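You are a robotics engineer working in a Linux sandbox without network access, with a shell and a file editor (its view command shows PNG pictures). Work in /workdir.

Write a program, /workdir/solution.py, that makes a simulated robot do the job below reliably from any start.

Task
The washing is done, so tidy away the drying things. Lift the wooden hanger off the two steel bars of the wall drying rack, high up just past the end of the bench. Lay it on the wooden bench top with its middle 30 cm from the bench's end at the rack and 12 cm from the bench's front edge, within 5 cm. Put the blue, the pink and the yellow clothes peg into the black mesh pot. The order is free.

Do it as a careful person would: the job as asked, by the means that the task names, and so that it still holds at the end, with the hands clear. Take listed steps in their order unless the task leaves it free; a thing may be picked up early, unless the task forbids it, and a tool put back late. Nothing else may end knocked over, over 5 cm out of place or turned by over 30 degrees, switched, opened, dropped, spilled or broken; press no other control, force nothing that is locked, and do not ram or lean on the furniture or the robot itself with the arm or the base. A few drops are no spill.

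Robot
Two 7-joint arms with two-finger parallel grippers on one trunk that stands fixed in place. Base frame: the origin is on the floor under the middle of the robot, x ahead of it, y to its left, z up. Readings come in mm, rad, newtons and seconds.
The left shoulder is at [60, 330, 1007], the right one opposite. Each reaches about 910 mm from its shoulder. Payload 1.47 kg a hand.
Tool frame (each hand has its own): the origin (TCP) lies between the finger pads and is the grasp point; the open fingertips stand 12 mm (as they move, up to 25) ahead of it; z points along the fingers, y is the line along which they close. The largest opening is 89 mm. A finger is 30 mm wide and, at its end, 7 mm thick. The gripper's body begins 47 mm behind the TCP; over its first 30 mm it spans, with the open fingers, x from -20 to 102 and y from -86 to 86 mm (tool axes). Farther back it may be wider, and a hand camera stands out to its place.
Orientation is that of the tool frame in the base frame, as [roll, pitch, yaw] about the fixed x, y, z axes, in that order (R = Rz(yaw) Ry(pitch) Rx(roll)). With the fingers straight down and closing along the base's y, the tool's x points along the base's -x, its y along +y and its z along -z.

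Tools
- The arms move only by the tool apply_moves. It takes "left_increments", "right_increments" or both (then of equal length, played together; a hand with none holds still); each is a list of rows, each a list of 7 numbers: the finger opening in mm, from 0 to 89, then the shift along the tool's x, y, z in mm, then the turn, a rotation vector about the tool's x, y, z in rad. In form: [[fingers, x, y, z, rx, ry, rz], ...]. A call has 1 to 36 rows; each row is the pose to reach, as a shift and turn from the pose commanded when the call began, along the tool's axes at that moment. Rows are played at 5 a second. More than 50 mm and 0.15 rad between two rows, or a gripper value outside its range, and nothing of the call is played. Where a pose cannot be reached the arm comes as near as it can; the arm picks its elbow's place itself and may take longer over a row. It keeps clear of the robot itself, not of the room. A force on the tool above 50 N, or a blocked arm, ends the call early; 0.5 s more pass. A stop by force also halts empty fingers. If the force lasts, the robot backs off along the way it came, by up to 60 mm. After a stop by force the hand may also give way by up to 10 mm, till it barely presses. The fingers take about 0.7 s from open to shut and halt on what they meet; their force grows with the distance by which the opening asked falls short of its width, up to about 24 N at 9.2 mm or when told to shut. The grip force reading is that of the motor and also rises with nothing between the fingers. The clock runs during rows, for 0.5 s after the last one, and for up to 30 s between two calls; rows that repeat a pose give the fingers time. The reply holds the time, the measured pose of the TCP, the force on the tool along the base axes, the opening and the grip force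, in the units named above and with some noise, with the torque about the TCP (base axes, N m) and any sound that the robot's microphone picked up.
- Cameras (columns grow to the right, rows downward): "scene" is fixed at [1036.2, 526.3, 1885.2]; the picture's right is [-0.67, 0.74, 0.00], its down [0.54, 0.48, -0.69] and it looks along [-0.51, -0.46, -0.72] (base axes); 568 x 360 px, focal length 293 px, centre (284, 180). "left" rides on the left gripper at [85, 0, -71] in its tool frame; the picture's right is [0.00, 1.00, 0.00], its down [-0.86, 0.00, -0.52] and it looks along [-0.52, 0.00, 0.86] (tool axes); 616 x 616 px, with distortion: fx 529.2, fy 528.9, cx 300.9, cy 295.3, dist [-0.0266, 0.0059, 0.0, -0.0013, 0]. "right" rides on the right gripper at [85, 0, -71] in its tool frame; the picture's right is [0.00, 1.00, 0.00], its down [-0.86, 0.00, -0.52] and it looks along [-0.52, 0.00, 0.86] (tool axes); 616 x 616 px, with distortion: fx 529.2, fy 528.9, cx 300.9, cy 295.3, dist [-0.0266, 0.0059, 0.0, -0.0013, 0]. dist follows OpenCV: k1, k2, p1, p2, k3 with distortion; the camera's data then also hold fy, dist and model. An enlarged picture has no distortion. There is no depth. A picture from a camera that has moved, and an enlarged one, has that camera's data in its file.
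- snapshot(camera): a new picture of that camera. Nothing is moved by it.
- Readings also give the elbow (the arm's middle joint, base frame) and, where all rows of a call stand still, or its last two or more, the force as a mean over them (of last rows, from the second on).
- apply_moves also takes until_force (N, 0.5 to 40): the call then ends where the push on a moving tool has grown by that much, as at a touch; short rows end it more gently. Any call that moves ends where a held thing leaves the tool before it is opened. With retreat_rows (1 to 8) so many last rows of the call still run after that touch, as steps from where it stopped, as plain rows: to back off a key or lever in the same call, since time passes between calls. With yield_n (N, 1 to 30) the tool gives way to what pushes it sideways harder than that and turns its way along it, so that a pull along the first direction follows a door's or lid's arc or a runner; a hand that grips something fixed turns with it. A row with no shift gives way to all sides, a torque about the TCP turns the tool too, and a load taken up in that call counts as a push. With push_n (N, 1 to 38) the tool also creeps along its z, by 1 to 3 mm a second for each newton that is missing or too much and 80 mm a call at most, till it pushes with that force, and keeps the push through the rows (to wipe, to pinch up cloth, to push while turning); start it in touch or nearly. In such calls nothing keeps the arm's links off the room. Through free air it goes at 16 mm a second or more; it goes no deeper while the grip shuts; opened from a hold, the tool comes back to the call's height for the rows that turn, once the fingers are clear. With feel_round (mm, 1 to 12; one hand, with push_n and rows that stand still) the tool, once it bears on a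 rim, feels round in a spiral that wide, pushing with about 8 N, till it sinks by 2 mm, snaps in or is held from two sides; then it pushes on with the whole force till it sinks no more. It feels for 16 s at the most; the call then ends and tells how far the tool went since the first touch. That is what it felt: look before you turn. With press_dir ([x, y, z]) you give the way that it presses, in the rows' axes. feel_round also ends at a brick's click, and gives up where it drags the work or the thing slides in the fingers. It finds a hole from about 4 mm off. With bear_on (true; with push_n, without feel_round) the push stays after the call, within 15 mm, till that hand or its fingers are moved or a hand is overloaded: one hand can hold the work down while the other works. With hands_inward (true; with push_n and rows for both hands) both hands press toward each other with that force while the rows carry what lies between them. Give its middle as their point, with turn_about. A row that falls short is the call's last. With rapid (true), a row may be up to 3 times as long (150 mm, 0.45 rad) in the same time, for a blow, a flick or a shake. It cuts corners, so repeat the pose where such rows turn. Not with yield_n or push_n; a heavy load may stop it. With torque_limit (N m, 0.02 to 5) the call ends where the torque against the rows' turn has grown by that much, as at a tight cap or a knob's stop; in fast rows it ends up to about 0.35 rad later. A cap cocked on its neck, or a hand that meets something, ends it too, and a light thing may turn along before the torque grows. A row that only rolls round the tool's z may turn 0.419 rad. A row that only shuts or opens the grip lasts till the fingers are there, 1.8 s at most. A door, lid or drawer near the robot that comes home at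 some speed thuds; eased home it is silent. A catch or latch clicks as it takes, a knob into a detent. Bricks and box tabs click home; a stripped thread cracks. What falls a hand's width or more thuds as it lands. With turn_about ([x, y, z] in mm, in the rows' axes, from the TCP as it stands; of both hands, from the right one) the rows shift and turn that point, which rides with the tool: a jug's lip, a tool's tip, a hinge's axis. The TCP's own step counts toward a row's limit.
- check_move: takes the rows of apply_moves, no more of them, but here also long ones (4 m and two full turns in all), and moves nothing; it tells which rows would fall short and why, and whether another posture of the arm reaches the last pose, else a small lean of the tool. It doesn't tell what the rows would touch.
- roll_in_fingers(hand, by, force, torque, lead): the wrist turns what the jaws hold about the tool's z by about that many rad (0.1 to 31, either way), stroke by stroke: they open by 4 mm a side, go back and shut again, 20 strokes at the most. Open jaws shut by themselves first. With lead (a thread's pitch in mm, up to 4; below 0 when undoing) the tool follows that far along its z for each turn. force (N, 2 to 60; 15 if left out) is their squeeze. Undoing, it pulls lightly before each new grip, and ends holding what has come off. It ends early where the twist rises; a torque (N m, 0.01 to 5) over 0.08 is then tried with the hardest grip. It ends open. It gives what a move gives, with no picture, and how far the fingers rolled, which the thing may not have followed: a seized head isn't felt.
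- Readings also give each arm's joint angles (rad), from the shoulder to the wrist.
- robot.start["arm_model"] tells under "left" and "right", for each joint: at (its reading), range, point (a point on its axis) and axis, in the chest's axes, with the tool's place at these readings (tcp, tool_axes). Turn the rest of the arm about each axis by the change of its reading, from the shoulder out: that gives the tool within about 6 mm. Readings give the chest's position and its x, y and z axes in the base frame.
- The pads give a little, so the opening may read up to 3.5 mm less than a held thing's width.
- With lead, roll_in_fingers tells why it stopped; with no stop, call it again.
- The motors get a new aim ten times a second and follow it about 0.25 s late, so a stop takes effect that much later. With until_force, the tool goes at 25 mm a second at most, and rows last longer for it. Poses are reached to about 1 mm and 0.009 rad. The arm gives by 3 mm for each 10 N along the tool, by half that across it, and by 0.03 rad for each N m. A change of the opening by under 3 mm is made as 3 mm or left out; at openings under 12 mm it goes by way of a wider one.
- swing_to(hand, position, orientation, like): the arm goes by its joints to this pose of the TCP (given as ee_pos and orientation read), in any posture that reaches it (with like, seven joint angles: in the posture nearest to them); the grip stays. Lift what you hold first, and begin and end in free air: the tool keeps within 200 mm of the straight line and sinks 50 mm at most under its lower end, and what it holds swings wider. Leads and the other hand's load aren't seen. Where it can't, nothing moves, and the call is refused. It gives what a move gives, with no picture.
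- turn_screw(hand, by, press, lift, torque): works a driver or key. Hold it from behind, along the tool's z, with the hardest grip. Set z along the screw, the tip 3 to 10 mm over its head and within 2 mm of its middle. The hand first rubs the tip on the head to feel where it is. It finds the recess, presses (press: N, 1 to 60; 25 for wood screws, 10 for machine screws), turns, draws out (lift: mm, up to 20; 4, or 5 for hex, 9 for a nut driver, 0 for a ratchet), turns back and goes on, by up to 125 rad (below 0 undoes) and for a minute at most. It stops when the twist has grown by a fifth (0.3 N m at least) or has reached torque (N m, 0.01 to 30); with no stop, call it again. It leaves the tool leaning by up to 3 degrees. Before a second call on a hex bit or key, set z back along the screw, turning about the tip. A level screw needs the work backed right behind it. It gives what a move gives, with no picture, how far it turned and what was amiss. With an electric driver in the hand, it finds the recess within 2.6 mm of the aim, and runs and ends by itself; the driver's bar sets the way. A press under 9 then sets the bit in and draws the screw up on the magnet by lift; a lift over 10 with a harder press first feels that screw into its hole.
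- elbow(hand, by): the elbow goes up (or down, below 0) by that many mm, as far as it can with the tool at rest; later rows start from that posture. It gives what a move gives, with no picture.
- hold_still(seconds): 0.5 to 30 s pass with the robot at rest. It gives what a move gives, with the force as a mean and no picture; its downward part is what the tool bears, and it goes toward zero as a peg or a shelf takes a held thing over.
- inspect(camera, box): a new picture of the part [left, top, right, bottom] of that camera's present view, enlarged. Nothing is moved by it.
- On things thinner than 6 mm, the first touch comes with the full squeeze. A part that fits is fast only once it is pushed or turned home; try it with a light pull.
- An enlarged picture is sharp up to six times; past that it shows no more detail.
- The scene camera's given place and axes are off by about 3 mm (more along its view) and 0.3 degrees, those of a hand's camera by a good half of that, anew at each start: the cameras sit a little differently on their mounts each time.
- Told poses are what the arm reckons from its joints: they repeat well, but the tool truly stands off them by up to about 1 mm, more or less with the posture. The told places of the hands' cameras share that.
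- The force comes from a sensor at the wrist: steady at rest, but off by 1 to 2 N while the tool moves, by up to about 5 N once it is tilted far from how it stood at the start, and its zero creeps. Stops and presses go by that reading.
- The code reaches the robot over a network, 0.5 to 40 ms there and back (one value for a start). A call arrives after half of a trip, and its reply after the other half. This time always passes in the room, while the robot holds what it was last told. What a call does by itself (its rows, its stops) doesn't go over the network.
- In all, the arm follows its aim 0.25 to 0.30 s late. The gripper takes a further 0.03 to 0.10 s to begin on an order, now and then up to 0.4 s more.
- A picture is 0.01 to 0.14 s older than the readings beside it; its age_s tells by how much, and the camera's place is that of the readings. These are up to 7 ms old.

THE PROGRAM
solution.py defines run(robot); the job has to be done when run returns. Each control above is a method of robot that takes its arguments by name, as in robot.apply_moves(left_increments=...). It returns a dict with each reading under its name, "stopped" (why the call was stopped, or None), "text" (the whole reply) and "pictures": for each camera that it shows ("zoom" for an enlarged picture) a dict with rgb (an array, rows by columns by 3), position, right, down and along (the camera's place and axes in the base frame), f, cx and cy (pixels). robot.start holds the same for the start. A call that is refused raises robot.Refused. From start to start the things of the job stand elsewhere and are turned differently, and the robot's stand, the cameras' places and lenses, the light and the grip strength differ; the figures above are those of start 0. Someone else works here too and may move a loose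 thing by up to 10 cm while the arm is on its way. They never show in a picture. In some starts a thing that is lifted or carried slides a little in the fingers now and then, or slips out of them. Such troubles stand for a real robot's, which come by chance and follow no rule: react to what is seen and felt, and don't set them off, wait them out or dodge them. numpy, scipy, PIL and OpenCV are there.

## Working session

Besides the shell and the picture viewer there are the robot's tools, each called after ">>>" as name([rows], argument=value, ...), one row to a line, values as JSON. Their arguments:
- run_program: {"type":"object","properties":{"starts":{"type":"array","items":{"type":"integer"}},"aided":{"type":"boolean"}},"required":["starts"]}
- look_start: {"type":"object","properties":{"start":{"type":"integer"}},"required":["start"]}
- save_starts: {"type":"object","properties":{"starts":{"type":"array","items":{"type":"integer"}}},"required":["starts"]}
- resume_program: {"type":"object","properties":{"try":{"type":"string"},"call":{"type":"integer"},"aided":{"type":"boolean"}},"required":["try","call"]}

Start 0 reads:
time_s: 0.0
left_ee_pos: [327.2, 330.0, 1229.6]
left_orientation: [3.142, 0.004, -3.141]
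left_force: [0.0, 0.0, 0.0]
left_moment: [0.0, 0.0, 0.0]
left_opening: 88.8
left_grip_force: 0.1
left_joint angles: [-0.817, -0.634, 0.412, 1.744, 0.264, 1.976, 2.77]
left_elbow: [-17.0, 217.1, 1272.0]
right_ee_pos: [433.6, -330.4, 1095.9]
right_orientation: [-3.141, 0.0, -3.141]
right_force: [0.0, 0.0, 0.0]
right_moment: [0.0, 0.0, 0.0]
right_opening: 88.8
right_grip_force: 0.1
right_joint angles: [-1.021, -0.536, 0.754, 2.005, 0.358, 1.546, 2.793]
right_elbow: [30.0, -212.0, 1279.0]
chest position: [-0.0, -0.1, 1007.1]
chest axes: [[1.0, 0.0, 0.0], [0.0, 1.0, 0.0], [0.0, 0.0, 1.0]]
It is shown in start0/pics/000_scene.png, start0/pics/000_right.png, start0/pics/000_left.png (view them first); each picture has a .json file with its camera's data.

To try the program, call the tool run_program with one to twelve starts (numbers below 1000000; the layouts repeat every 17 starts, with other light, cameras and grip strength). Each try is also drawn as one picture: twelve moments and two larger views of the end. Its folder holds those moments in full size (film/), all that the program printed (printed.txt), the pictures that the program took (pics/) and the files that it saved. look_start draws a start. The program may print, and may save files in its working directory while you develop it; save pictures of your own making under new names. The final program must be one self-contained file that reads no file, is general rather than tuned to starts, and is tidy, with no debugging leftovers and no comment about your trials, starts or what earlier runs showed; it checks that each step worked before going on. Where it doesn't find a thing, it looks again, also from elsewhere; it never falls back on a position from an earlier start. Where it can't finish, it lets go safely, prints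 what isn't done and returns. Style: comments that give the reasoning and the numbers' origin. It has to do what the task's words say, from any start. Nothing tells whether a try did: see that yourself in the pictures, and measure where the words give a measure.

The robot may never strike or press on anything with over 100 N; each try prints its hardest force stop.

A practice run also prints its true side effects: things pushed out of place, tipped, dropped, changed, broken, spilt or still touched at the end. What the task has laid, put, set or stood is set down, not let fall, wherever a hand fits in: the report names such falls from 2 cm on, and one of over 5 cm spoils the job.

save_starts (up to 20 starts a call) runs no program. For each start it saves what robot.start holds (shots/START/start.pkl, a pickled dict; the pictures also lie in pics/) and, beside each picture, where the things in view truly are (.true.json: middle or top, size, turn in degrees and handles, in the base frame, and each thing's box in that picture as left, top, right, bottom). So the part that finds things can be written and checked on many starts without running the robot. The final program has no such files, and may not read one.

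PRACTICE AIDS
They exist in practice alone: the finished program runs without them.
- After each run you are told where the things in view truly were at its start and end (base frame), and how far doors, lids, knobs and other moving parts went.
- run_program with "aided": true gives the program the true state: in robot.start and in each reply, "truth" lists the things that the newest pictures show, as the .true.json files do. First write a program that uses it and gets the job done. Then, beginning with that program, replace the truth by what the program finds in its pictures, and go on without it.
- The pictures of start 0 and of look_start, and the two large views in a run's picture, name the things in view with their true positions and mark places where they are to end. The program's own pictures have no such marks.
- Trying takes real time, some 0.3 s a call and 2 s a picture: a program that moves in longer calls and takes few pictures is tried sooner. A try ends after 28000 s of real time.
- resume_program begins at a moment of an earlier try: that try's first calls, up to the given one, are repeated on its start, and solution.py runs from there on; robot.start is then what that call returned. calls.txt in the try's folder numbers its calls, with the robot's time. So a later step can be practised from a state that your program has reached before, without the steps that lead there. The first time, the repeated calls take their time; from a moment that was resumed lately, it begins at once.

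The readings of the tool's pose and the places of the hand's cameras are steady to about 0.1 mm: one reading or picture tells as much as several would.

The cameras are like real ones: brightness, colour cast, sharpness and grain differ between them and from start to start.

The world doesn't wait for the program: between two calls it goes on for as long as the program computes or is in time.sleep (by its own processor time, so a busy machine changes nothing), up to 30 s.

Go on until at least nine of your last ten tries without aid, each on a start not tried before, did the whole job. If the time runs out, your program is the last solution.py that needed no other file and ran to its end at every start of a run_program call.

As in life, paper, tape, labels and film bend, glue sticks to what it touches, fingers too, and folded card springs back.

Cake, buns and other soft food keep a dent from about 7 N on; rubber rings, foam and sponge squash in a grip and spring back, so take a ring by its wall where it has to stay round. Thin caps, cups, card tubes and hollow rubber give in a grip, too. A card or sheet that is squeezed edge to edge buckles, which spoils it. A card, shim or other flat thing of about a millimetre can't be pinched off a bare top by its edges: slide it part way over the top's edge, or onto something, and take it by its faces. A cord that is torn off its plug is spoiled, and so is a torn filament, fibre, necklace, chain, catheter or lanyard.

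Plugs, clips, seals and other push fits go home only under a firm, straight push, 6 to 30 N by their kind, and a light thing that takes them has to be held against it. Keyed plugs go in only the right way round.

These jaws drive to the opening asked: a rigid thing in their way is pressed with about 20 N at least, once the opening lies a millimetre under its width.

```bash
cd /workdir; ls -laR . | head -50; cat start0/pics/*.json; nproc; free -g; python3 -c "import numpy, scipy, cv2, PIL, sys; print(sys.version, numpy.__version__, scipy.__version__, cv2.__version__)"; pip list 2>/dev/null
```

```text
.:
total 16
drwxr-xr-x  4 agent agent 4096 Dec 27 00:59 .
drwxr-xr-x 22 root  root  4096 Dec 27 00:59 ..
drwxr-xr-x  2 agent agent 4096 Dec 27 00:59 pics
drwxr-xr-x  3 agent agent 4096 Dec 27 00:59 start0

./pics:
total 8
drwxr-xr-x 2 agent agent 4096 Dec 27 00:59 .
drwxr-xr-x 4 agent agent 4096 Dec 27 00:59 ..

./start0:
total 12
drwxr-xr-x 3 agent agent 4096 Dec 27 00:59 .
drwxr-xr-x 4 agent agent 4096 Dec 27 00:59 ..
drwxr-xr-x 2 agent agent 4096 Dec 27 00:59 pics

./start0/pics:
total 1256
drwxr-xr-x 2 agent agent   4096 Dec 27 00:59 .
drwxr-xr-x 3 agent agent   4096 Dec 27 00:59 ..
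-rw-r--r-- 1 agent agent    268 Jan  1  1970 000_left.json
-rw-r--r-- 1 agent agent 517143 Jan  1  1970 000_left.png
-rw-r--r-- 1 agent agent    270 Jan  1  1970 000_right.json
-rw-r--r-- 1 agent agent 422335 Jan  1  1970 000_right.png
-rw-r--r-- 1 agent agent    197 Jan  1  1970 000_scene.json
-rw-r--r-- 1 agent agent 319129 Jan  1  1970 000_scene.png
{"position": [241.7, 329.6, 1299.7], "right": [0.0001, 1.0, 0.0017], "down": [0.8538, -0.001, 0.5206], "along": [0.5206, 0.0015, -0.8538], "f": 529.2, "cx": 300.9, "cy": 295.3, "fy": 528.9, "dist": [-0.0266, 0.0059, 0.0, -0.0013, 0], "model": "radial", "age_s": 0.049}{"position": [348.7, -330.0, 1167.2], "right": [0.0009, 1.0, 0.0018], "down": [0.8558, -0.0017, 0.5174], "along": [0.5174, 0.0011, -0.8558], "f": 529.2, "cx": 300.9, "cy": 295.3, "fy": 528.9, "dist": [-0.0266, 0.0059, 0.0, -0.0013, 0], "model": "radial", "age_s": 0.032}{"position": [1036.2, 526.3, 1885.2], "right": [-0.6706, 0.7418, 0.0], "down": [0.5352, 0.4839, -0.6924], "along": [-0.5136, -0.4643, -0.7215], "f": 292.6, "cx": 284.0, "cy": 180.0, "age_s": 0.073}2
               total        used        free      shared  buff/cache   available
Mem:               3           0           3           0           0           3
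Swap:              0           0           0
3.13.15 (main, Aug  5 2026, 12:25:43) [GCC 15.3.0] 2.3.5 1.16.1 4.12.0
```

View /workdir/start0/pics/000_scene.png

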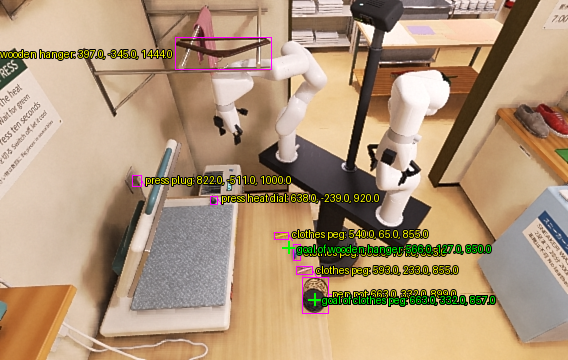

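View /workdir/start0/pics/000_right.png

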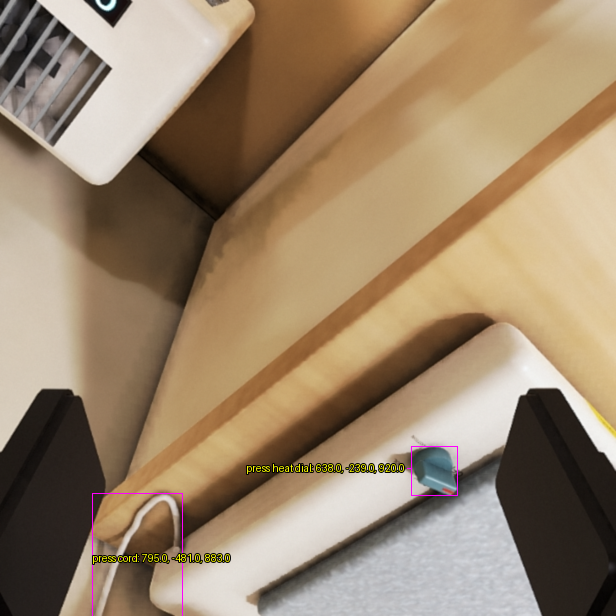

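View /workdir/start0/pics/000_left.png

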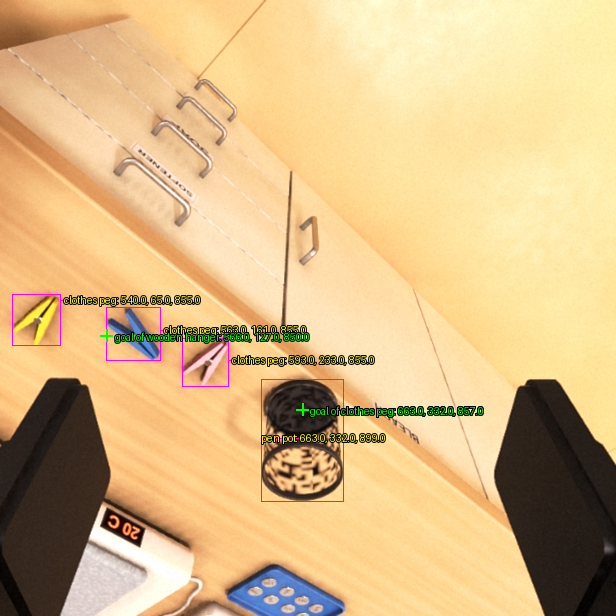

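>>> save_starts(starts=[0,1,2,3,4,5,6,7,8,9,10,11,12,13,14,15,16])

```text
shots/0: start.pkl, pics/000_scene.true.json, pics/000_right.true.json, pics/000_left.true.json
shots/1: start.pkl, pics/000_scene.true.json, pics/000_right.true.json, pics/000_left.true.json
shots/2: start.pkl, pics/000_scene.true.json, pics/000_right.true.json, pics/000_left.true.json
shots/3: start.pkl, pics/000_scene.true.json, pics/000_right.true.json, pics/000_left.true.json
shots/4: start.pkl, pics/000_scene.true.json, pics/000_right.true.json, pics/000_left.true.json
shots/5: start.pkl, pics/000_scene.true.json, pics/000_right.true.json, pics/000_left.true.json
shots/6: start.pkl, pics/000_scene.true.json, pics/000_right.true.json, pics/000_left.true.json
shots/7: start.pkl, pics/000_scene.true.json, pics/000_right.true.json, pics/000_left.true.json
shots/8: start.pkl, pics/000_scene.true.json, pics/000_right.true.json, pics/000_left.true.json
shots/9: start.pkl, pics/000_scene.true.json, pics/000_right.true.json, pics/000_left.true.json
shots/10: start.pkl, pics/000_scene.true.json, pics/000_right.true.json, pics/000_left.true.json
shots/11: start.pkl, pics/000_scene.true.json, pics/000_right.true.json, pics/000_left.true.json
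shots/12: start.pkl, pics/000_scene.true.json, pics/000_right.true.json, pics/000_left.true.json
shots/13: start.pkl, pics/000_scene.true.json, pics/000_right.true.json, pics/000_left.true.json
shots/14: start.pkl, pics/000_scene.true.json, pics/000_right.true.json, pics/000_left.true.json
shots/15: start.pkl, pics/000_scene.true.json, pics/000_right.true.json, pics/000_left.true.json
shots/16: start.pkl, pics/000_scene.true.json, pics/000_right.true.json, pics/000_left.true.json
```

```bash
cd /workdir; ls -R shots/0; cat shots/0/pics/*.true.json; python3 -c "
import pickle
s=pickle.load(open('shots/0/start.pkl','rb'))
for k,v in s.items():
    if k=='pictures':
        for c,p in v.items(): print(c,{a:(b if a!='rgb' else b.shape) for a,b in p.items()})
    else: print(k,v)
"
```

```text
shots/0:
pics
start.pkl

shots/0/pics:
000_left.json
000_left.png
000_left.true.json
000_right.json
000_right.png
000_right.true.json
000_scene.json
000_scene.png
000_scene.true.json
{"time_s": 0.0, "things": [{"name": "clothes peg", "centre": [563.0, 161.0, 855.0], "size": [60.0, 28.0, 11.0], "yaw": -148.0, "tilt": 0, "foot_top_z": [850.0, 861.0], "box": [106, 307, 160, 360]}, {"name": "pen pot", "centre": [663.0, 332.0, 899.0], "size": [80.0, 80.0, 98.0], "yaw": 151.0, "tilt": 0, "foot_top_z": [850.0, 948.0], "box": [261, 379, 343, 501]}, {"name": "clothes peg", "centre": [593.0, 233.0, 855.0], "size": [60.0, 28.0, 11.0], "yaw": -39.0, "tilt": 0, "foot_top_z": [850.0, 861.0], "box": [182, 338, 228, 386]}, {"name": "clothes peg", "centre": [540.0, 65.0, 855.0], "size": [60.0, 28.0, 11.0], "yaw": -41.0, "tilt": 0, "foot_top_z": [850.0, 861.0], "box": [12, 294, 60, 345]}, {"name": "wooden hanger", "centre": [397.0, -345.0, 1444.0], "size": [351.0, 186.0, 11.0], "yaw": -45.0, "tilt": 10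, "foot_top_z": [1423.0, 1465.0]}, {"name": "folding bench right end", "top": [576.0, 131.0, 850.0], "size": [560.0, 200.0], "yaw": -135.0}, {"name": "press heat dial", "centre": [638.0, -239.0, 920.0], "handles": [[638.0, -239.0, 926.0]], "moves": "turns", "axis": [0.0, 0.0, -1.0], "pivot": [638.0, -239.0, 910.0], "now": 0.0, "shut_open": [0.0, 210.0]}, {"name": "press plug", "centre": [822.0, -511.0, 1000.0], "size": [26.0, 36.0, 45.0], "yaw": -135.0, "tilt": 90, "foot_top_z": [982.0, 1018.0]}, {"name": "press cord", "centre": [795.0, -481.0, 883.0], "corners": [[818.0, -505.0, 900.0], [788.0, -442.0, 880.0], [749.0, -452.0, 853.0], [818.0, -505.0, 914.0]], "top_z": 970.0}]}{"time_s": 0.0, "things": [{"name": "clothes peg", "centre": [563.0, 161.0, 855.0], "size": [60.0, 28.0, 11.0], "yaw": -148.0, "tilt": 0, "foot_top_z": [850.0, 861.0]}, {"name": "pen pot", "centre": [663.0, 332.0, 899.0], "size": [80.0, 80.0, 98.0], "yaw": 151.0, "tilt": 0, "foot_top_z": [850.0, 948.0]}, {"name": "clothes peg", "centre": [593.0, 233.0, 855.0], "size": [60.0, 28.0, 11.0], "yaw": -39.0, "tilt": 0, "foot_top_z": [850.0, 861.0]}, {"name": "clothes peg", "centre": [540.0, 65.0, 855.0], "size": [60.0, 28.0, 11.0], "yaw": -41.0, "tilt": 0, "foot_top_z": [850.0, 861.0]}, {"name": "wooden hanger", "centre": [397.0, -345.0, 1444.0], "size": [351.0, 186.0, 11.0], "yaw": -45.0, "tilt": 10, "foot_top_z": [1423.0, 1465.0]}, {"name": "folding bench right end", "top": [576.0, 131.0, 850.0], "size": [560.0, 200.0], "yaw": -135.0}, {"name": "press heat dial", "centre": [638.0, -239.0, 920.0], "handles": [[638.0, -239.0, 926.0]], "moves": "turns", "axis": [0.0, 0.0, -1.0], "pivot": [638.0, -239.0, 910.0], "now": 0.0, "shut_open": [0.0, 210.0], "box": [411, 446, 457, 495]}, {"name": "press plug", "centre":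 [822.0, -511.0, 1000.0], "size": [26.0, 36.0, 45.0], "yaw": -135.0, "tilt": 90, "foot_top_z": [982.0, 1018.0]}, {"name": "press cord", "centre": [795.0, -481.0, 883.0], "corners": [[818.0, -505.0, 900.0], [788.0, -442.0, 880.0], [749.0, -452.0, 853.0], [818.0, -505.0, 914.0]], "top_z": 970.0, "box": [92, 493, 182, 619]}]}{"time_s": 0.0, "things": [{"name": "clothes peg", "centre": [563.0, 161.0, 855.0], "size": [60.0, 28.0, 11.0], "yaw": -148.0, "tilt": 0, "foot_top_z": [850.0, 861.0], "box": [293, 244, 300, 260]}, {"name": "pen pot", "centre": [663.0, 332.0, 899.0], "size": [80.0, 80.0, 98.0], "yaw": 151.0, "tilt": 0, "foot_top_z": [850.0, 948.0], "box": [302, 277, 328, 313]}, {"name": "clothes peg", "centre": [593.0, 233.0, 855.0], "size": [60.0, 28.0, 11.0], "yaw": -39.0, "tilt": 0, "foot_top_z": [850.0, 861.0], "box": [296, 266, 312, 274]}, {"name": "clothes peg", "centre": [540.0, 65.0, 855.0], "size": [60.0, 28.0, 11.0], "yaw": -41.0, "tilt": 0, "foot_top_z": [850.0, 861.0], "box": [274, 232, 288, 239]}, {"name": "wooden hanger", "centre": [397.0, -345.0, 1444.0], "size": [351.0, 186.0, 11.0], "yaw": -45.0, "tilt": 10, "foot_top_z": [1423.0, 1465.0], "box": [175, 37, 271, 69]}, {"name": "folding bench right end", "top": [576.0, 131.0, 850.0], "size": [560.0, 200.0], "yaw": -135.0}, {"name": "press heat dial", "centre": [638.0, -239.0, 920.0], "handles": [[638.0, -239.0, 926.0]], "moves": "turns", "axis": [0.0, 0.0, -1.0], "pivot": [638.0, -239.0, 910.0], "now": 0.0, "shut_open": [0.0, 210.0], "box": [210, 196, 217, 204]}, {"name": "press plug", "centre": [822.0, -511.0, 1000.0], "size": [26.0, 36.0, 45.0], "yaw": -135.0, "tilt": 90, "foot_top_z": [982.0, 1018.0], "box": [132, 175, 141, 186]}, {"name": "press cord", "centre": [795.0, -481.0, 883.0], "corners": [[818.0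, -505.0, 900.0], [788.0, -442.0, 880.0], [749.0, -452.0, 853.0], [818.0, -505.0, 914.0]], "top_z": 970.0}]}stopped None
text time_s: 0.0
left_ee_pos: [327.2, 330.0, 1229.6]
left_orientation: [3.142, 0.004, -3.141]
left_force: [0.0, 0.0, 0.0]
left_moment: [0.0, 0.0, 0.0]
left_opening: 88.8
left_grip_force: 0.1
left_joint angles: [-0.817, -0.634, 0.412, 1.744, 0.264, 1.976, 2.77]
left_elbow: [-17.0, 217.1, 1272.0]
right_ee_pos: [433.6, -330.4, 1095.9]
right_orientation: [-3.141, 0.0, -3.141]
right_force: [0.0, 0.0, 0.0]
right_moment: [0.0, 0.0, 0.0]
right_opening: 88.8
right_grip_force: 0.1
right_joint angles: [-1.021, -0.536, 0.754, 2.005, 0.358, 1.546, 2.793]
right_elbow: [30.0, -212.0, 1279.0]
chest position: [-0.0, -0.1, 1007.1]
chest axes: [[1.0, 0.0, 0.0], [0.0, 1.0, 0.0], [0.0, 0.0, 1.0]]
time_s 0.0
left_ee_pos [327.2, 330.0, 1229.6]
left_orientation [3.142, 0.004, -3.141]
left_force [0.0, 0.0, 0.0]
left_moment [0.0, 0.0, 0.0]
left_opening 88.8
left_grip_force 0.1
left_joint angles [-0.817, -0.634, 0.412, 1.744, 0.264, 1.976, 2.77]
left_elbow [-17.0, 217.1, 1272.0]
right_ee_pos [433.6, -330.4, 1095.9]
right_orientation [-3.141, 0.0, -3.141]
right_force [0.0, 0.0, 0.0]
right_moment [0.0, 0.0, 0.0]
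right_opening 88.8
right_grip_force 0.1
right_joint angles [-1.021, -0.536, 0.754, 2.005, 0.358, 1.546, 2.793]
right_elbow [30.0, -212.0, 1279.0]
chest position [-0.0, -0.1, 1007.1]
chest axes [[1.0, 0.0, 0.0], [0.0, 1.0, 0.0], [0.0, 0.0, 1.0]]
scene {'position': array([1036.2,  526.3, 1885.2]), 'right': array([-0.6706,  0.7418,  0.    ]), 'down': array([ 0.5352,  0.4839, -0.6924]), 'along': array([-0.5136, -0.4643, -0.7215]), 'f': 292.6, 'cx': 284.0, 'cy': 180.0, 'age_s': 0.073, 'rgb': (360, 568, 3)}
right {'position': array([ 348.7, -330. , 1167.2]), 'right': array([9.0e-04, 1.0e+00, 1.8e-03]), 'down': array([ 0.8558, -0.0017,  0.5174]), 'along': array([ 0.5174,  0.0011, -0.8558]), 'f': 529.2, 'cx': 300.9, 'cy': 295.3, 'fy': 528.9, 'dist': array([-0.0266,  0.0059,  0.    , -0.0013,  0.    ]), 'model': 'radial', 'age_s': 0.032, 'rgb': (616, 616, 3)}
left {'position': array([ 241.7,  329.6, 1299.7]), 'right': array([1.0e-04, 1.0e+00, 1.7e-03]), 'down': array([ 0.8538, -0.001 ,  0.5206]), 'along': array([ 0.5206,  0.0015, -0.8538]), 'f': 529.2, 'cx': 300.9, 'cy': 295.3, 'fy': 528.9, 'dist': array([-0.0266,  0.0059,  0.    , -0.0013,  0.    ]), 'model': 'radial', 'age_s': 0.049, 'rgb': (616, 616, 3)}
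arm_model {'left': {'at': [-0.81716, -0.63425, 0.41207, 1.74341, 0.26285, 1.97501, 2.76984], 'range': [[-3.05433, 3.05433], [-2.02458, 2.05949], [-3.05433, 3.05433], [-0.05236, 3.15905], [-3.05433, 3.05433], [-1.65806, 3.10669], [-3.05433, 3.05433]], 'point': [[60.0, 330.0, 0.0], [60.0, 330.0, 0.0], [-58.8, 203.4, 236.0], [-17.0, 217.3, 264.5], [255.5, 302.4, 469.1], [255.5, 302.4, 469.1], [326.7, 330.0, 372.3]], 'axis': [[0.0, 0.0, -1.0], [-0.7292, 0.6843, 0.0], [0.4055, 0.4321, -0.8055], [-0.4474, 0.8623, 0.2373], [-0.8549, -0.3345, -0.3965], [-0.3638, 0.9315, -0.0014], [-0.0038, 0.0, 1.0]], 'slides': [False, False, False, False, False, False, False], 'tcp': [327.2, 330.0, 222.5], 'tool_axes': [[-1.0, -0.0007, -0.0038], [-0.0007, 1.0, 0.0], [0.0038, 0.0, -1.0]]}, 'right': {'at': [-1.02049, -0.53529, 0.75451, 2.00469, 0.35709, 1.54671, 2.79218], 'range': [[-3.05433, 3.05433], [-2.02458, 2.05949], [-3.05433, 3.05433], [-0.05236, 3.15905], [-3.05433, 3.05433], [-1.65806, 3.10669], [-3.05433, 3.05433]], 'point': [[60.0, -330.0, 0.0], [60.0, -330.0, 0.0], [-18.2, -202.6, 252.0], [29.7, -211.8, 271.5], [362.3, -304.3, 335.8], [362.3, -304.3, 335.8], [433.7, -330.3, 238.8]], 'axis': [[0.0, 0.0, 1.0], [0.8524, 0.5229, 0.0], [-0.2668, 0.4349, 0.8601], [0.313, 0.8831, -0.3494], [0.9392, -0.3425, -0.0242], [0.3426, 0.9395, 0.0], [-0.0001, 0.0, -1.0]], 'slides': [False, False, False, False, False, False, False], 'tcp': [433.7, -330.3, 89.0], 'tool_axes': [[-1.0, 0.0003, 0.0001], [0.0003, 1.0, 0.0], [-0.0001, 0.0, -1.0]]}}
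```

```bash
cd /workdir; cat > show.py <<'E'
import json,pickle,numpy as np,sys
from PIL import Image
for i in range(17):
    t=json.load(open(f'shots/{i}/pics/000_scene.true.json'))
    s=pickle.load(open(f'shots/{i}/start.pkl','rb'))
    print('---',i, s['left_ee_pos'],s['right_ee_pos'],s['chest position'], s['pictures']['scene']['position'],s['pictures']['scene']['along'],s['pictures']['scene']['f'])
    for th in t['things']:
        if 'press' in th['name'] and 'dial' not in th['name']: continue
        print('  ',th['name'],th.get('centre',th.get('top')),th.get('size'),th.get('yaw'),th.get('tilt'),th.get('foot_top_z'))
E
python3 show.py
python3 - <<'E'
import pickle,numpy as np,cv2
ims=[pickle.load(open(f'/workdir/shots/{i}/start.pkl','rb'))['pictures'] for i in range(17)]
sc=[p['scene']['rgb'] for p in ims]
for k in range(2):
    a=sc[k*9:k*9+9]
    while len(a)<9:a.append(a[0]*0)
    cv2.imwrite(f'/workdir/pics/scenes{k}.png',np.vstack([np.hstack(a[i*3:i*3+3]) for i in range(3)])[:,:,::-1])
E
```

```text
--- 0 [327.2, 330.0, 1229.6] [433.6, -330.4, 1095.9] [-0.0, -0.1, 1007.1] [1036.2  526.3 1885.2] [-0.5136 -0.4643 -0.7215] 292.6
   clothes peg [563.0, 161.0, 855.0] [60.0, 28.0, 11.0] -148.0 0 [850.0, 861.0]
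   pen pot [663.0, 332.0, 899.0] [80.0, 80.0, 98.0] 151.0 0 [850.0, 948.0]
   clothes peg [593.0, 233.0, 855.0] [60.0, 28.0, 11.0] -39.0 0 [850.0, 861.0]
   clothes peg [540.0, 65.0, 855.0] [60.0, 28.0, 11.0] -41.0 0 [850.0, 861.0]
   wooden hanger [397.0, -345.0, 1444.0] [351.0, 186.0, 11.0] -45.0 10 [1423.0, 1465.0]
   folding bench right end [576.0, 131.0, 850.0] [560.0, 200.0] -135.0 None None
   press heat dial [638.0, -239.0, 920.0] None None None None
--- 1 [327.1, 329.8, 1228.5] [433.7, -330.0, 1095.6] [0.1, 0.0, 1007.0] [ 891.5  722.7 1862.8] [-0.3897 -0.5907 -0.7066] 279.1
   clothes peg [580.0, 216.0, 855.0] [60.0, 28.0, 11.0] -151.0 0 [850.0, 861.0]
   pen pot [729.0, 325.0, 899.0] [80.0, 80.0, 98.0] 146.0 0 [850.0, 948.0]
   clothes peg [555.0, 128.0, 855.0] [60.0, 28.0, 11.0] 33.0 0 [850.0, 861.0]
   clothes peg [559.0, 33.0, 855.0] [60.0, 28.0, 11.0] -106.0 0 [850.0, 861.0]
   wooden hanger [432.0, -310.0, 1444.0] [351.0, 186.0, 11.0] -45.0 10 [1423.0, 1465.0]
   folding bench right end [612.0, 166.0, 850.0] [560.0, 200.0] -135.0 None None
   press heat dial [673.0, -204.0, 920.0] None None None None
--- 2 [327.1, 329.7, 1229.4] [433.9, -330.5, 1096.4] [-0.1, 0.1, 1007.0] [ 876.1  652.6 1889.5] [-0.4002 -0.5615 -0.7243] 280.5
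   clothes peg [454.0, 76.0, 855.0] [60.0, 28.0, 11.0] 37.0 0 [850.0, 861.0]
   pen pot [703.0, 291.0, 899.0] [80.0, 80.0, 98.0] 161.0 0 [850.0, 948.0]
   clothes peg [523.0, -21.0, 855.0] [60.0, 28.0, 11.0] -152.0 0 [850.0, 861.0]
   clothes peg [733.0, 151.0, 855.0] [60.0, 28.0, 11.0] -4.0 0 [850.0, 861.0]
   wooden hanger [397.0, -345.0, 1444.0] [351.0, 186.0, 11.0] -45.0 10 [1423.0, 1465.0]
   folding bench right end [576.0, 131.0, 850.0] [560.0, 200.0] -135.0 None None
   press heat dial [638.0, -239.0, 920.0] None None None None
--- 3 [326.9, 330.3, 1229.2] [433.6, -330.0, 1095.9] [0.1, 0.1, 1007.1] [1176.3  573.7 1713.6] [-0.6349 -0.5036 -0.586 ] 304.2
   clothes peg [613.0, 29.0, 855.0] [60.0, 28.0, 11.0] 111.0 0 [850.0, 861.0]
   pen pot [781.0, 207.0, 899.0] [80.0, 80.0, 98.0] -172.0 0 [850.0, 948.0]
   clothes peg [556.0, 200.0, 855.0] [60.0, 28.0, 11.0] -45.0 0 [850.0, 861.0]
   clothes peg [511.0, -56.0, 855.0] [60.0, 28.0, 11.0] -31.0 0 [850.0, 861.0]
   wooden hanger [397.0, -345.0, 1444.0] [351.0, 186.0, 11.0] -45.0 10 [1423.0, 1465.0]
   folding bench right end [576.0, 131.0, 850.0] [560.0, 200.0] -135.0 None None
   press heat dial [638.0, -239.0, 920.0] None None None None
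--- 4 [327.0, 329.1, 1229.2] [434.0, -330.4, 1096.2] [0.3, 0.1, 1007.1] [1168.8  285.  1910.1] [-0.6165 -0.3076 -0.7248] 315.4
   clothes peg [663.0, 318.0, 855.0] [60.0, 28.0, 11.0] 68.0 0 [850.0, 861.0]
   pen pot [735.0, 219.0, 899.0] [80.0, 80.0, 98.0] 160.0 0 [850.0, 948.0]
   clothes peg [540.0, 169.0, 855.0] [60.0, 28.0, 11.0] 81.0 0 [850.0, 861.0]
   clothes peg [596.0, 141.0, 855.0] [60.0, 28.0, 11.0] 50.0 0 [850.0, 861.0]
   wooden hanger [397.0, -345.0, 1444.0] [351.0, 186.0, 11.0] -45.0 10 [1423.0, 1465.0]
   folding bench right end [576.0, 131.0, 850.0] [560.0, 200.0] -135.0 None None
   press heat dial [638.0, -239.0, 920.0] None None None None
--- 5 [327.0, 330.3, 1229.4] [433.8, -330.1, 1096.0] [0.0, 0.1, 1007.0] [1451.3  414.9 2168.2] [-0.6528 -0.2545 -0.7135] 442.8
   clothes peg [587.0, 74.0, 855.0] [60.0, 28.0, 11.0] -26.0 0 [850.0, 861.0]
   pen pot [744.0, 392.0, 899.0] [80.0, 80.0, 98.0] 0.0 0 [850.0, 948.0]
   clothes peg [791.0, 230.0, 855.0] [60.0, 28.0, 11.0] -78.0 0 [850.0, 861.0]
   clothes peg [404.0, 89.0, 855.0] [60.0, 28.0, 11.0] -139.0 0 [850.0, 861.0]
   wooden hanger [432.0, -310.0, 1444.0] [351.0, 186.0, 11.0] -45.0 10 [1423.0, 1465.0]
   folding bench right end [612.0, 166.0, 850.0] [560.0, 200.0] -135.0 None None
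   press heat dial [673.0, -204.0, 920.0] None None None None
--- 6 [327.5, 329.8, 1229.8] [433.7, -329.8, 1096.1] [0.1, -0.0, 1007.1] [1086.4  324.  1942.1] [-0.5709 -0.3411 -0.7468] 309.3
   clothes peg [675.0, 145.0, 855.0] [60.0, 28.0, 11.0] 177.0 0 [850.0, 861.0]
   pen pot [739.0, 244.0, 899.0] [80.0, 80.0, 98.0] -8.0 0 [850.0, 948.0]
   clothes peg [564.0, 183.0, 855.0] [60.0, 28.0, 11.0] 67.0 0 [850.0, 861.0]
   clothes peg [423.0, 1.0, 855.0] [60.0, 28.0, 11.0] -137.0 0 [850.0, 861.0]
   wooden hanger [361.0, -381.0, 1444.0] [351.0, 186.0, 11.0] -45.0 10 [1423.0, 1465.0]
   folding bench right end [541.0, 95.0, 850.0] [560.0, 200.0] -135.0 None None
   press heat dial [602.0, -274.0, 920.0] None None None None
--- 7 [327.0, 330.1, 1229.2] [433.7, -329.5, 1095.8] [0.1, 0.1, 1007.0] [ 783.7  725.8 1806.6] [-0.3323 -0.67   -0.6639] 281.3
   clothes peg [570.0, 24.0, 855.0] [60.0, 28.0, 11.0] -53.0 0 [850.0, 861.0]
   pen pot [754.0, 197.0, 899.0] [80.0, 80.0, 98.0] -88.0 0 [850.0, 948.0]
   clothes peg [605.0, 260.0, 855.0] [60.0, 28.0, 11.0] 78.0 0 [850.0, 861.0]
   clothes peg [407.0, 36.0, 855.0] [60.0, 28.0, 11.0] 94.0 0 [850.0, 861.0]
   wooden hanger [361.0, -381.0, 1444.0] [351.0, 186.0, 11.0] -45.0 10 [1423.0, 1465.0]
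   folding bench right end [541.0, 95.0, 850.0] [560.0, 200.0] -135.0 None None
   press heat dial [602.0, -274.0, 920.0] None None None None
--- 8 [327.3, 330.4, 1229.3] [433.8, -329.8, 1096.1] [0.1, 0.0, 1007.1] [ 490.7  670.2 1989.3] [ 0.0617 -0.6432 -0.7632] 294.2
   clothes peg [487.0, 87.0, 855.0] [60.0, 28.0, 11.0] 123.0 0 [850.0, 861.0]
   pen pot [817.0, 253.0, 899.0] [80.0, 80.0, 98.0] 122.0 0 [850.0, 948.0]
   clothes peg [641.0, 313.0, 855.0] [60.0, 28.0, 11.0] -67.0 0 [850.0, 861.0]
   clothes peg [684.0, 206.0, 855.0] [60.0, 28.0, 11.0] 74.0 0 [850.0, 861.0]
   wooden hanger [397.0, -345.0, 1444.0] [351.0, 186.0, 11.0] -45.0 10 [1423.0, 1465.0]
   folding bench right end [576.0, 131.0, 850.0] [560.0, 200.0] -135.0 None None
   press heat dial [638.0, -239.0, 920.0] None None None None
--- 9 [327.2, 329.7, 1229.3] [434.4, -329.7, 1095.3] [0.1, -0.1, 1007.0] [1398.9  584.8 2022.2] [-0.6434 -0.4235 -0.6377] 410.7
   clothes peg [697.0, 344.0, 855.0] [60.0, 28.0, 11.0] 163.0 0 [850.0, 861.0]
   pen pot [740.0, 213.0, 899.0] [80.0, 80.0, 98.0] 175.0 0 [850.0, 948.0]
   clothes peg [605.0, 120.0, 855.0] [60.0, 28.0, 11.0] -105.0 0 [850.0, 861.0]
   clothes peg [602.0, 292.0, 855.0] [60.0, 28.0, 11.0] 171.0 0 [850.0, 861.0]
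   wooden hanger [361.0, -381.0, 1444.0] [351.0, 186.0, 11.0] -45.0 10 [1423.0, 1465.0]
   folding bench right end [541.0, 95.0, 850.0] [560.0, 200.0] -135.0 None None
   press heat dial [602.0, -274.0, 920.0] None None None None
--- 10 [327.8, 330.3, 1229.3] [434.0, -330.1, 1096.2] [-0.1, 0.2, 1007.0] [1031.6  488.1 1919.1] [-0.506  -0.4367 -0.7438] 293.4
   clothes peg [689.0, 373.0, 855.0] [60.0, 28.0, 11.0] -107.0 0 [850.0, 861.0]
   pen pot [717.0, 229.0, 899.0] [80.0, 80.0, 98.0] 125.0 0 [850.0, 948.0]
   clothes peg [419.0, 74.0, 855.0] [60.0, 28.0, 11.0] 179.0 0 [850.0, 861.0]
   clothes peg [611.0, 211.0, 855.0] [60.0, 28.0, 11.0] -57.0 0 [850.0, 861.0]
   wooden hanger [397.0, -345.0, 1444.0] [351.0, 186.0, 11.0] -45.0 10 [1423.0, 1465.0]
   folding bench right end [576.0, 131.0, 850.0] [560.0, 200.0] -135.0 None None
   press heat dial [638.0, -239.0, 920.0] None None None None
--- 11 [327.1, 330.2, 1229.0] [434.0, -330.8, 1096.2] [0.0, -0.1, 1006.9] [ 917.9  485.1 1990.8] [-0.4168 -0.4337 -0.7988] 286.7
   clothes peg [584.0, 127.0, 855.0] [60.0, 28.0, 11.0] -117.0 0 [850.0, 861.0]
   pen pot [732.0, 245.0, 899.0] [80.0, 80.0, 98.0] 121.0 0 [850.0, 948.0]
   clothes peg [611.0, 264.0, 855.0] [60.0, 28.0, 11.0] -97.0 0 [850.0, 861.0]
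   clothes peg [506.0, 0.0, 855.0] [60.0, 28.0, 11.0] -125.0 0 [850.0, 861.0]
   wooden hanger [397.0, -345.0, 1444.0] [351.0, 186.0, 11.0] -45.0 10 [1423.0, 1465.0]
   folding bench right end [576.0, 131.0, 850.0] [560.0, 200.0] -135.0 None None
   press heat dial [638.0, -239.0, 920.0] None None None None
--- 12 [327.4, 329.4, 1229.4] [433.6, -330.0, 1095.9] [-0.1, -0.2, 1007.0] [1058.5  370.5 1966.9] [-0.5228 -0.3595 -0.773 ] 301.9
   clothes peg [447.0, 154.0, 855.0] [60.0, 28.0, 11.0] 43.0 0 [850.0, 861.0]
   pen pot [694.0, 267.0, 899.0] [80.0, 80.0, 98.0] -95.0 0 [850.0, 948.0]
   clothes peg [499.0, 40.0, 855.0] [60.0, 28.0, 11.0] 29.0 0 [850.0, 861.0]
   clothes peg [605.0, 23.0, 855.0] [60.0, 28.0, 11.0] -56.0 0 [850.0, 861.0]
   wooden hanger [397.0, -345.0, 1444.0] [351.0, 186.0, 11.0] -45.0 10 [1423.0, 1465.0]
   folding bench right end [576.0, 131.0, 850.0] [560.0, 200.0] -135.0 None None
   press heat dial [638.0, -239.0, 920.0] None None None None
--- 13 [327.1, 329.9, 1229.3] [434.0, -330.1, 1096.2] [-0.3, -0.0, 1007.1] [1070.1  464.7 1892.7] [-0.5574 -0.4328 -0.7085] 306.3
   clothes peg [445.0, 49.0, 855.0] [60.0, 28.0, 11.0] -87.0 0 [850.0, 861.0]
   pen pot [684.0, 337.0, 899.0] [80.0, 80.0, 98.0] 58.0 0 [850.0, 948.0]
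   clothes peg [542.0, 35.0, 855.0] [60.0, 28.0, 11.0] -8.0 0 [850.0, 861.0]
   clothes peg [657.0, 189.0, 855.0] [60.0, 28.0, 11.0] -4.0 0 [850.0, 861.0]
   wooden hanger [361.0, -381.0, 1444.0] [351.0, 186.0, 11.0] -45.0 10 [1423.0, 1465.0]
   folding bench right end [541.0, 95.0, 850.0] [560.0, 200.0] -135.0 None None
   press heat dial [602.0, -274.0, 920.0] None None None None
--- 14 [326.8, 329.9, 1229.6] [434.2, -330.0, 1095.9] [0.0, -0.0, 1006.9] [ 955.9  368.2 2010.9] [-0.468  -0.3709 -0.8021] 297.2
   clothes peg [459.0, 81.0, 855.0] [60.0, 28.0, 11.0] -43.0 0 [850.0, 861.0]
   pen pot [697.0, 307.0, 899.0] [80.0, 80.0, 98.0] -43.0 0 [850.0, 948.0]
   clothes peg [480.0, 169.0, 855.0] [60.0, 28.0, 11.0] 27.0 0 [850.0, 861.0]
   clothes peg [701.0, 135.0, 855.0] [60.0, 28.0, 11.0] 92.0 0 [850.0, 861.0]
   wooden hanger [361.0, -381.0, 1444.0] [351.0, 186.0, 11.0] -45.0 10 [1423.0, 1465.0]
   folding bench right end [541.0, 95.0, 850.0] [560.0, 200.0] -135.0 None None
   press heat dial [602.0, -274.0, 920.0] None None None None
--- 15 [326.3, 329.9, 1229.0] [433.4, -329.7, 1095.6] [-0.2, 0.0, 1006.9] [ 831.9  724.7 1840.9] [-0.3728 -0.6213 -0.6893] 279.7
   clothes peg [500.0, 40.0, 855.0] [60.0, 28.0, 11.0] 78.0 0 [850.0, 861.0]
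   pen pot [704.0, 288.0, 899.0] [80.0, 80.0, 98.0] -149.0 0 [850.0, 948.0]
   clothes peg [683.0, 106.0, 855.0] [60.0, 28.0, 11.0] 108.0 0 [850.0, 861.0]
   clothes peg [351.0, 43.0, 855.0] [60.0, 28.0, 11.0] -59.0 0 [850.0, 861.0]
   wooden hanger [397.0, -345.0, 1444.0] [351.0, 186.0, 11.0] -45.0 10 [1423.0, 1465.0]
   folding bench right end [576.0, 131.0, 850.0] [560.0, 200.0] -135.0 None None
   press heat dial [638.0, -239.0, 920.0] None None None None
--- 16 [326.7, 329.9, 1229.4] [549.3, -329.8, 1095.0] [0.0, -0.1, 1007.1] [ 871.9 1085.9 1985.6] [-0.3184 -0.738  -0.595 ] 403.3
   clothes peg [553.0, 156.0, 855.0] [60.0, 28.0, 11.0] -56.0 0 [850.0, 861.0]
   pen pot [727.0, 314.0, 899.0] [80.0, 80.0, 98.0] -164.0 0 [850.0, 948.0]
   clothes peg [576.0, -81.0, 855.0] [60.0, 28.0, 11.0] 129.0 0 [850.0, 861.0]
   clothes peg [490.0, -50.0, 855.0] [60.0, 28.0, 11.0] 143.0 0 [850.0, 861.0]
   wooden hanger [397.0, -416.0, 1444.0] [351.0, 186.0, 11.0] -45.0 10 [1423.0, 1465.0]
   folding bench right end [576.0, 60.0, 850.0] [560.0, 200.0] -135.0 None None
   press heat dial [638.0, -310.0, 920.0] None None None None
```

View /workdir/pics/scenes0.png

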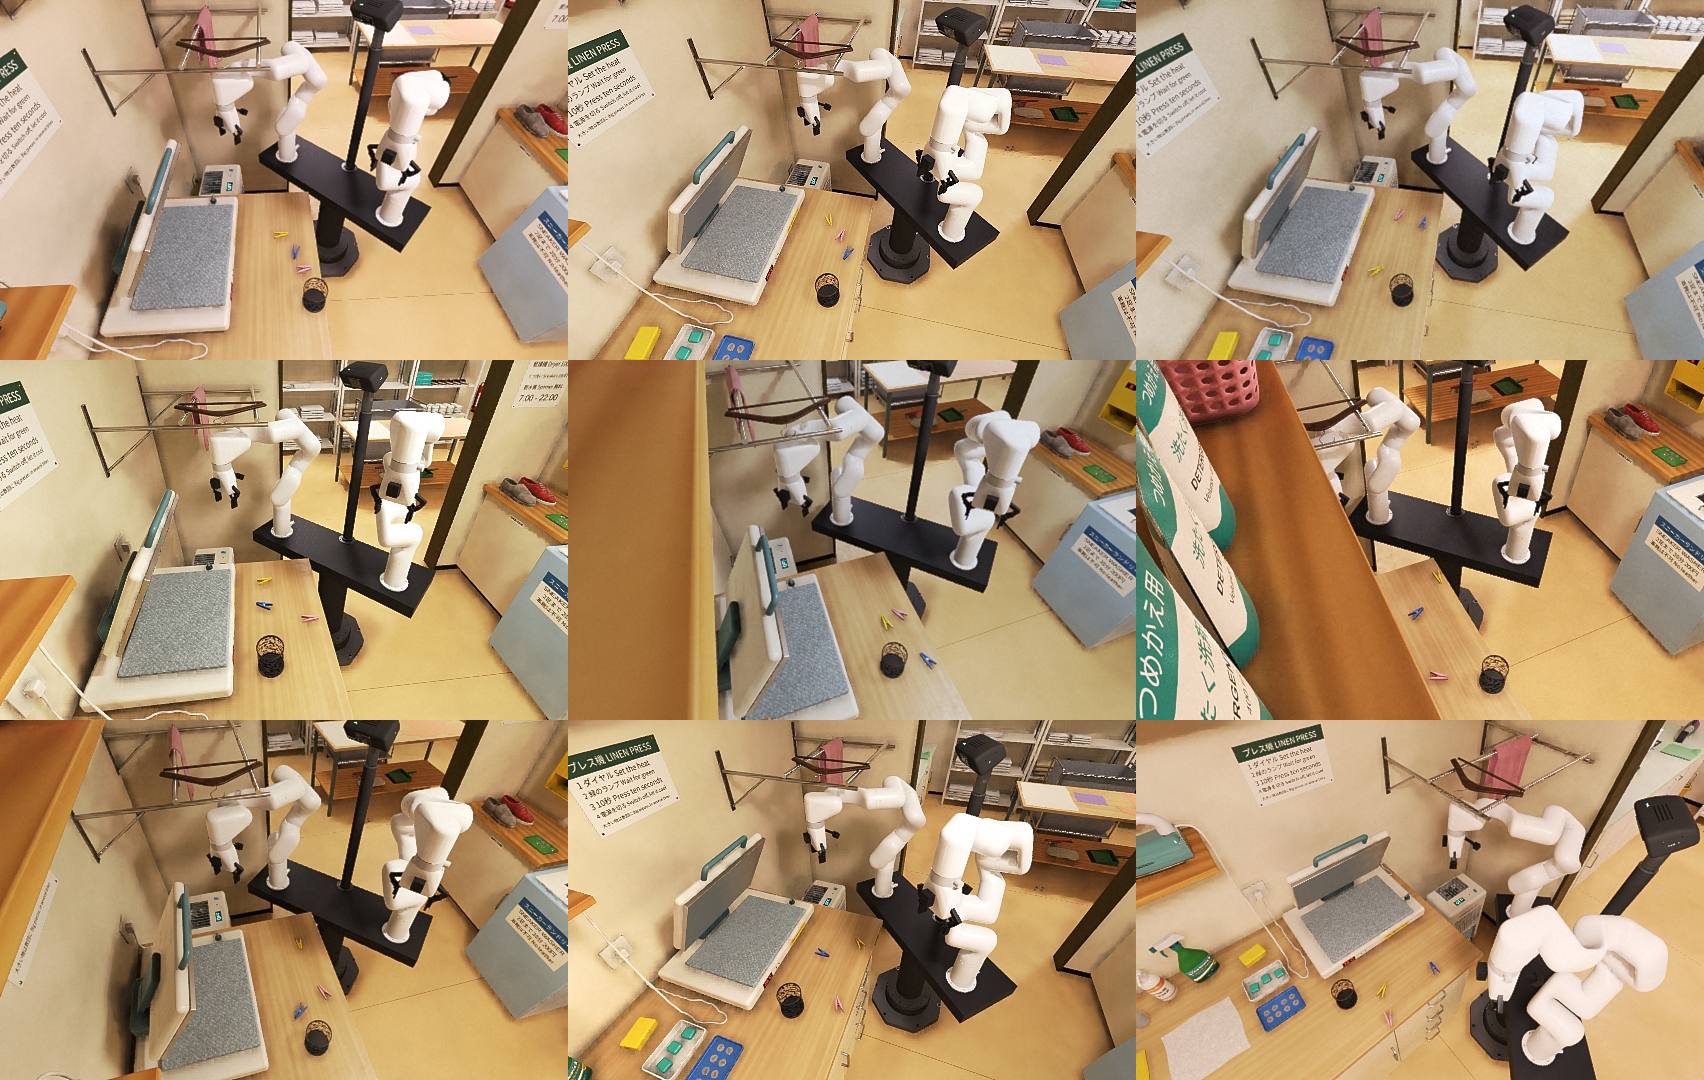

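View /workdir/pics/scenes1.png

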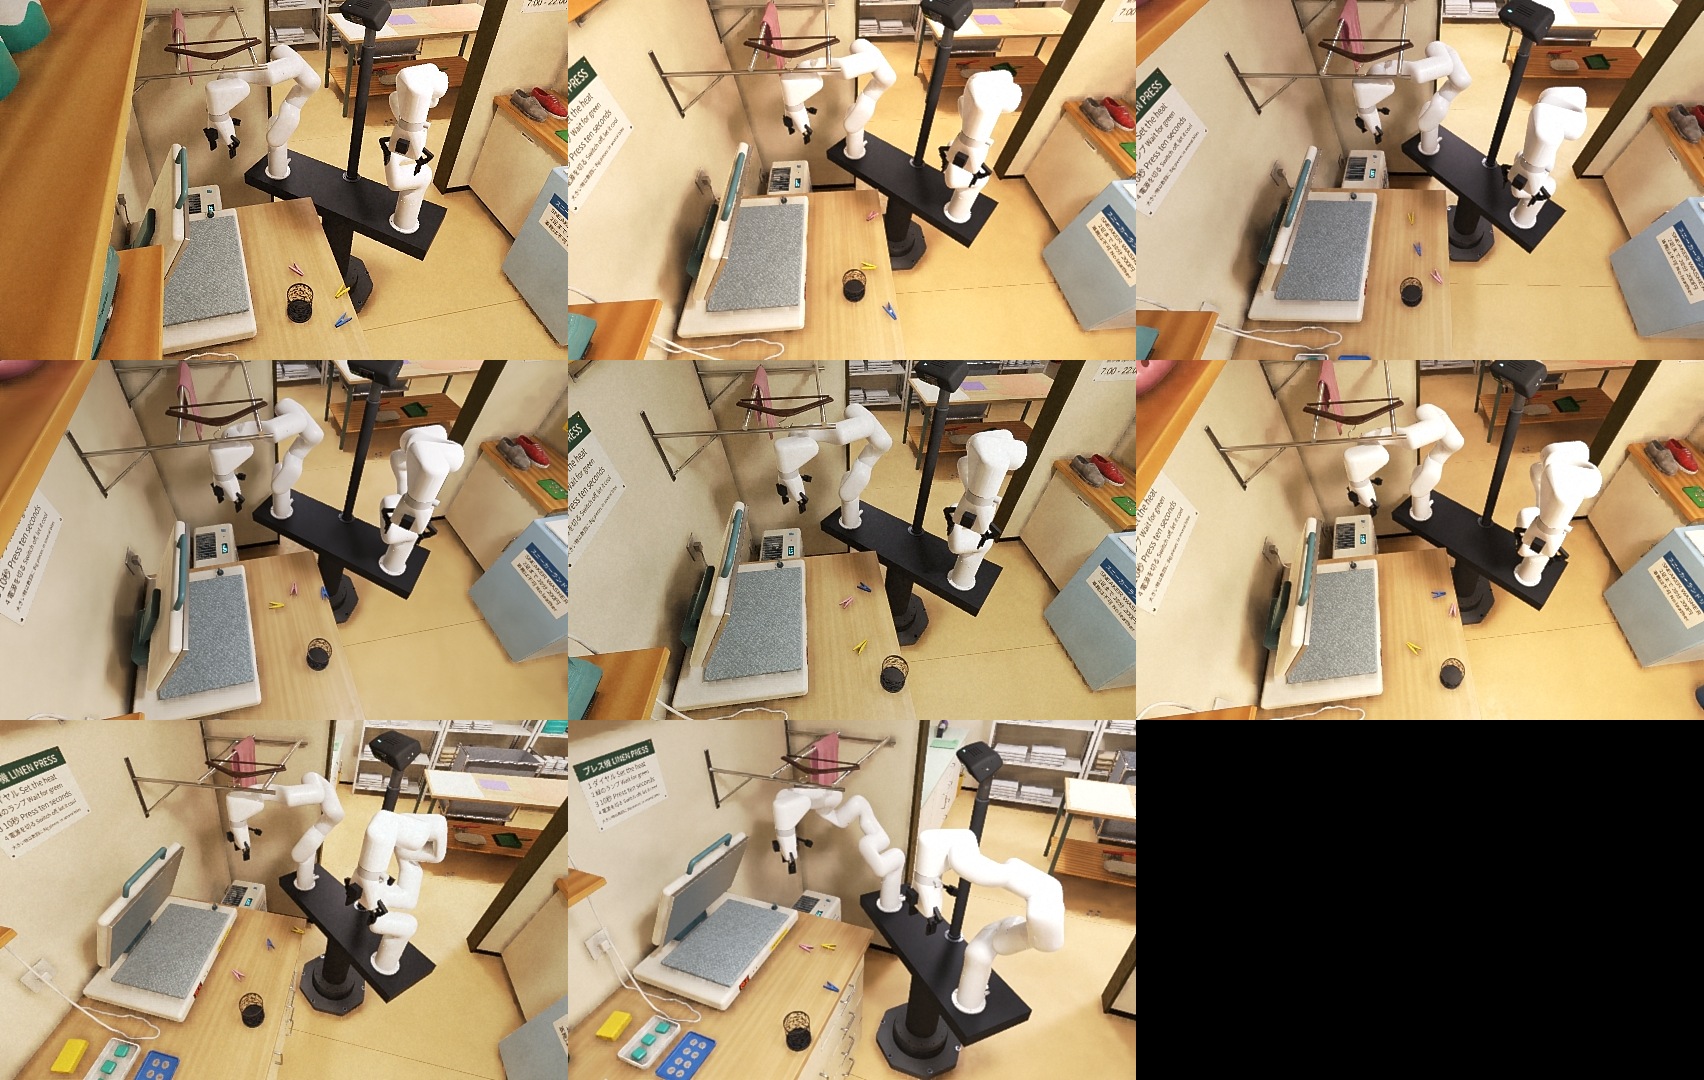

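```bash
cd /workdir; cat > solution.py <<'E'
import numpy as np, pickle
def run(robot):
    s=robot.start
    p=s['pictures']['scene']
    def proj(P):
        d=np.array(P,float)-p['position']
        z=d@p['along']
        return p['cx']+p['f']*(d@p['right'])/z,p['cy']+p['f']*(d@p['down'])/z
    u,v=proj([397,-345,1444])
    r=robot.inspect(camera='scene',box=[int(max(0,u-60)),int(max(0,v-45)),int(u+60),int(v+45)])
    print(r['text'])
    print({k:(v if k!='rgb' else v.shape) for k,v in r['pictures']['zoom'].items()})
    r=robot.inspect(camera='scene',box=[int(max(0,u-150)),int(max(0,v-70)),int(u+110),int(v+110)])
    print([k for k in dir(robot) if not k.startswith('_')])
E
```

```text
(no output)
```

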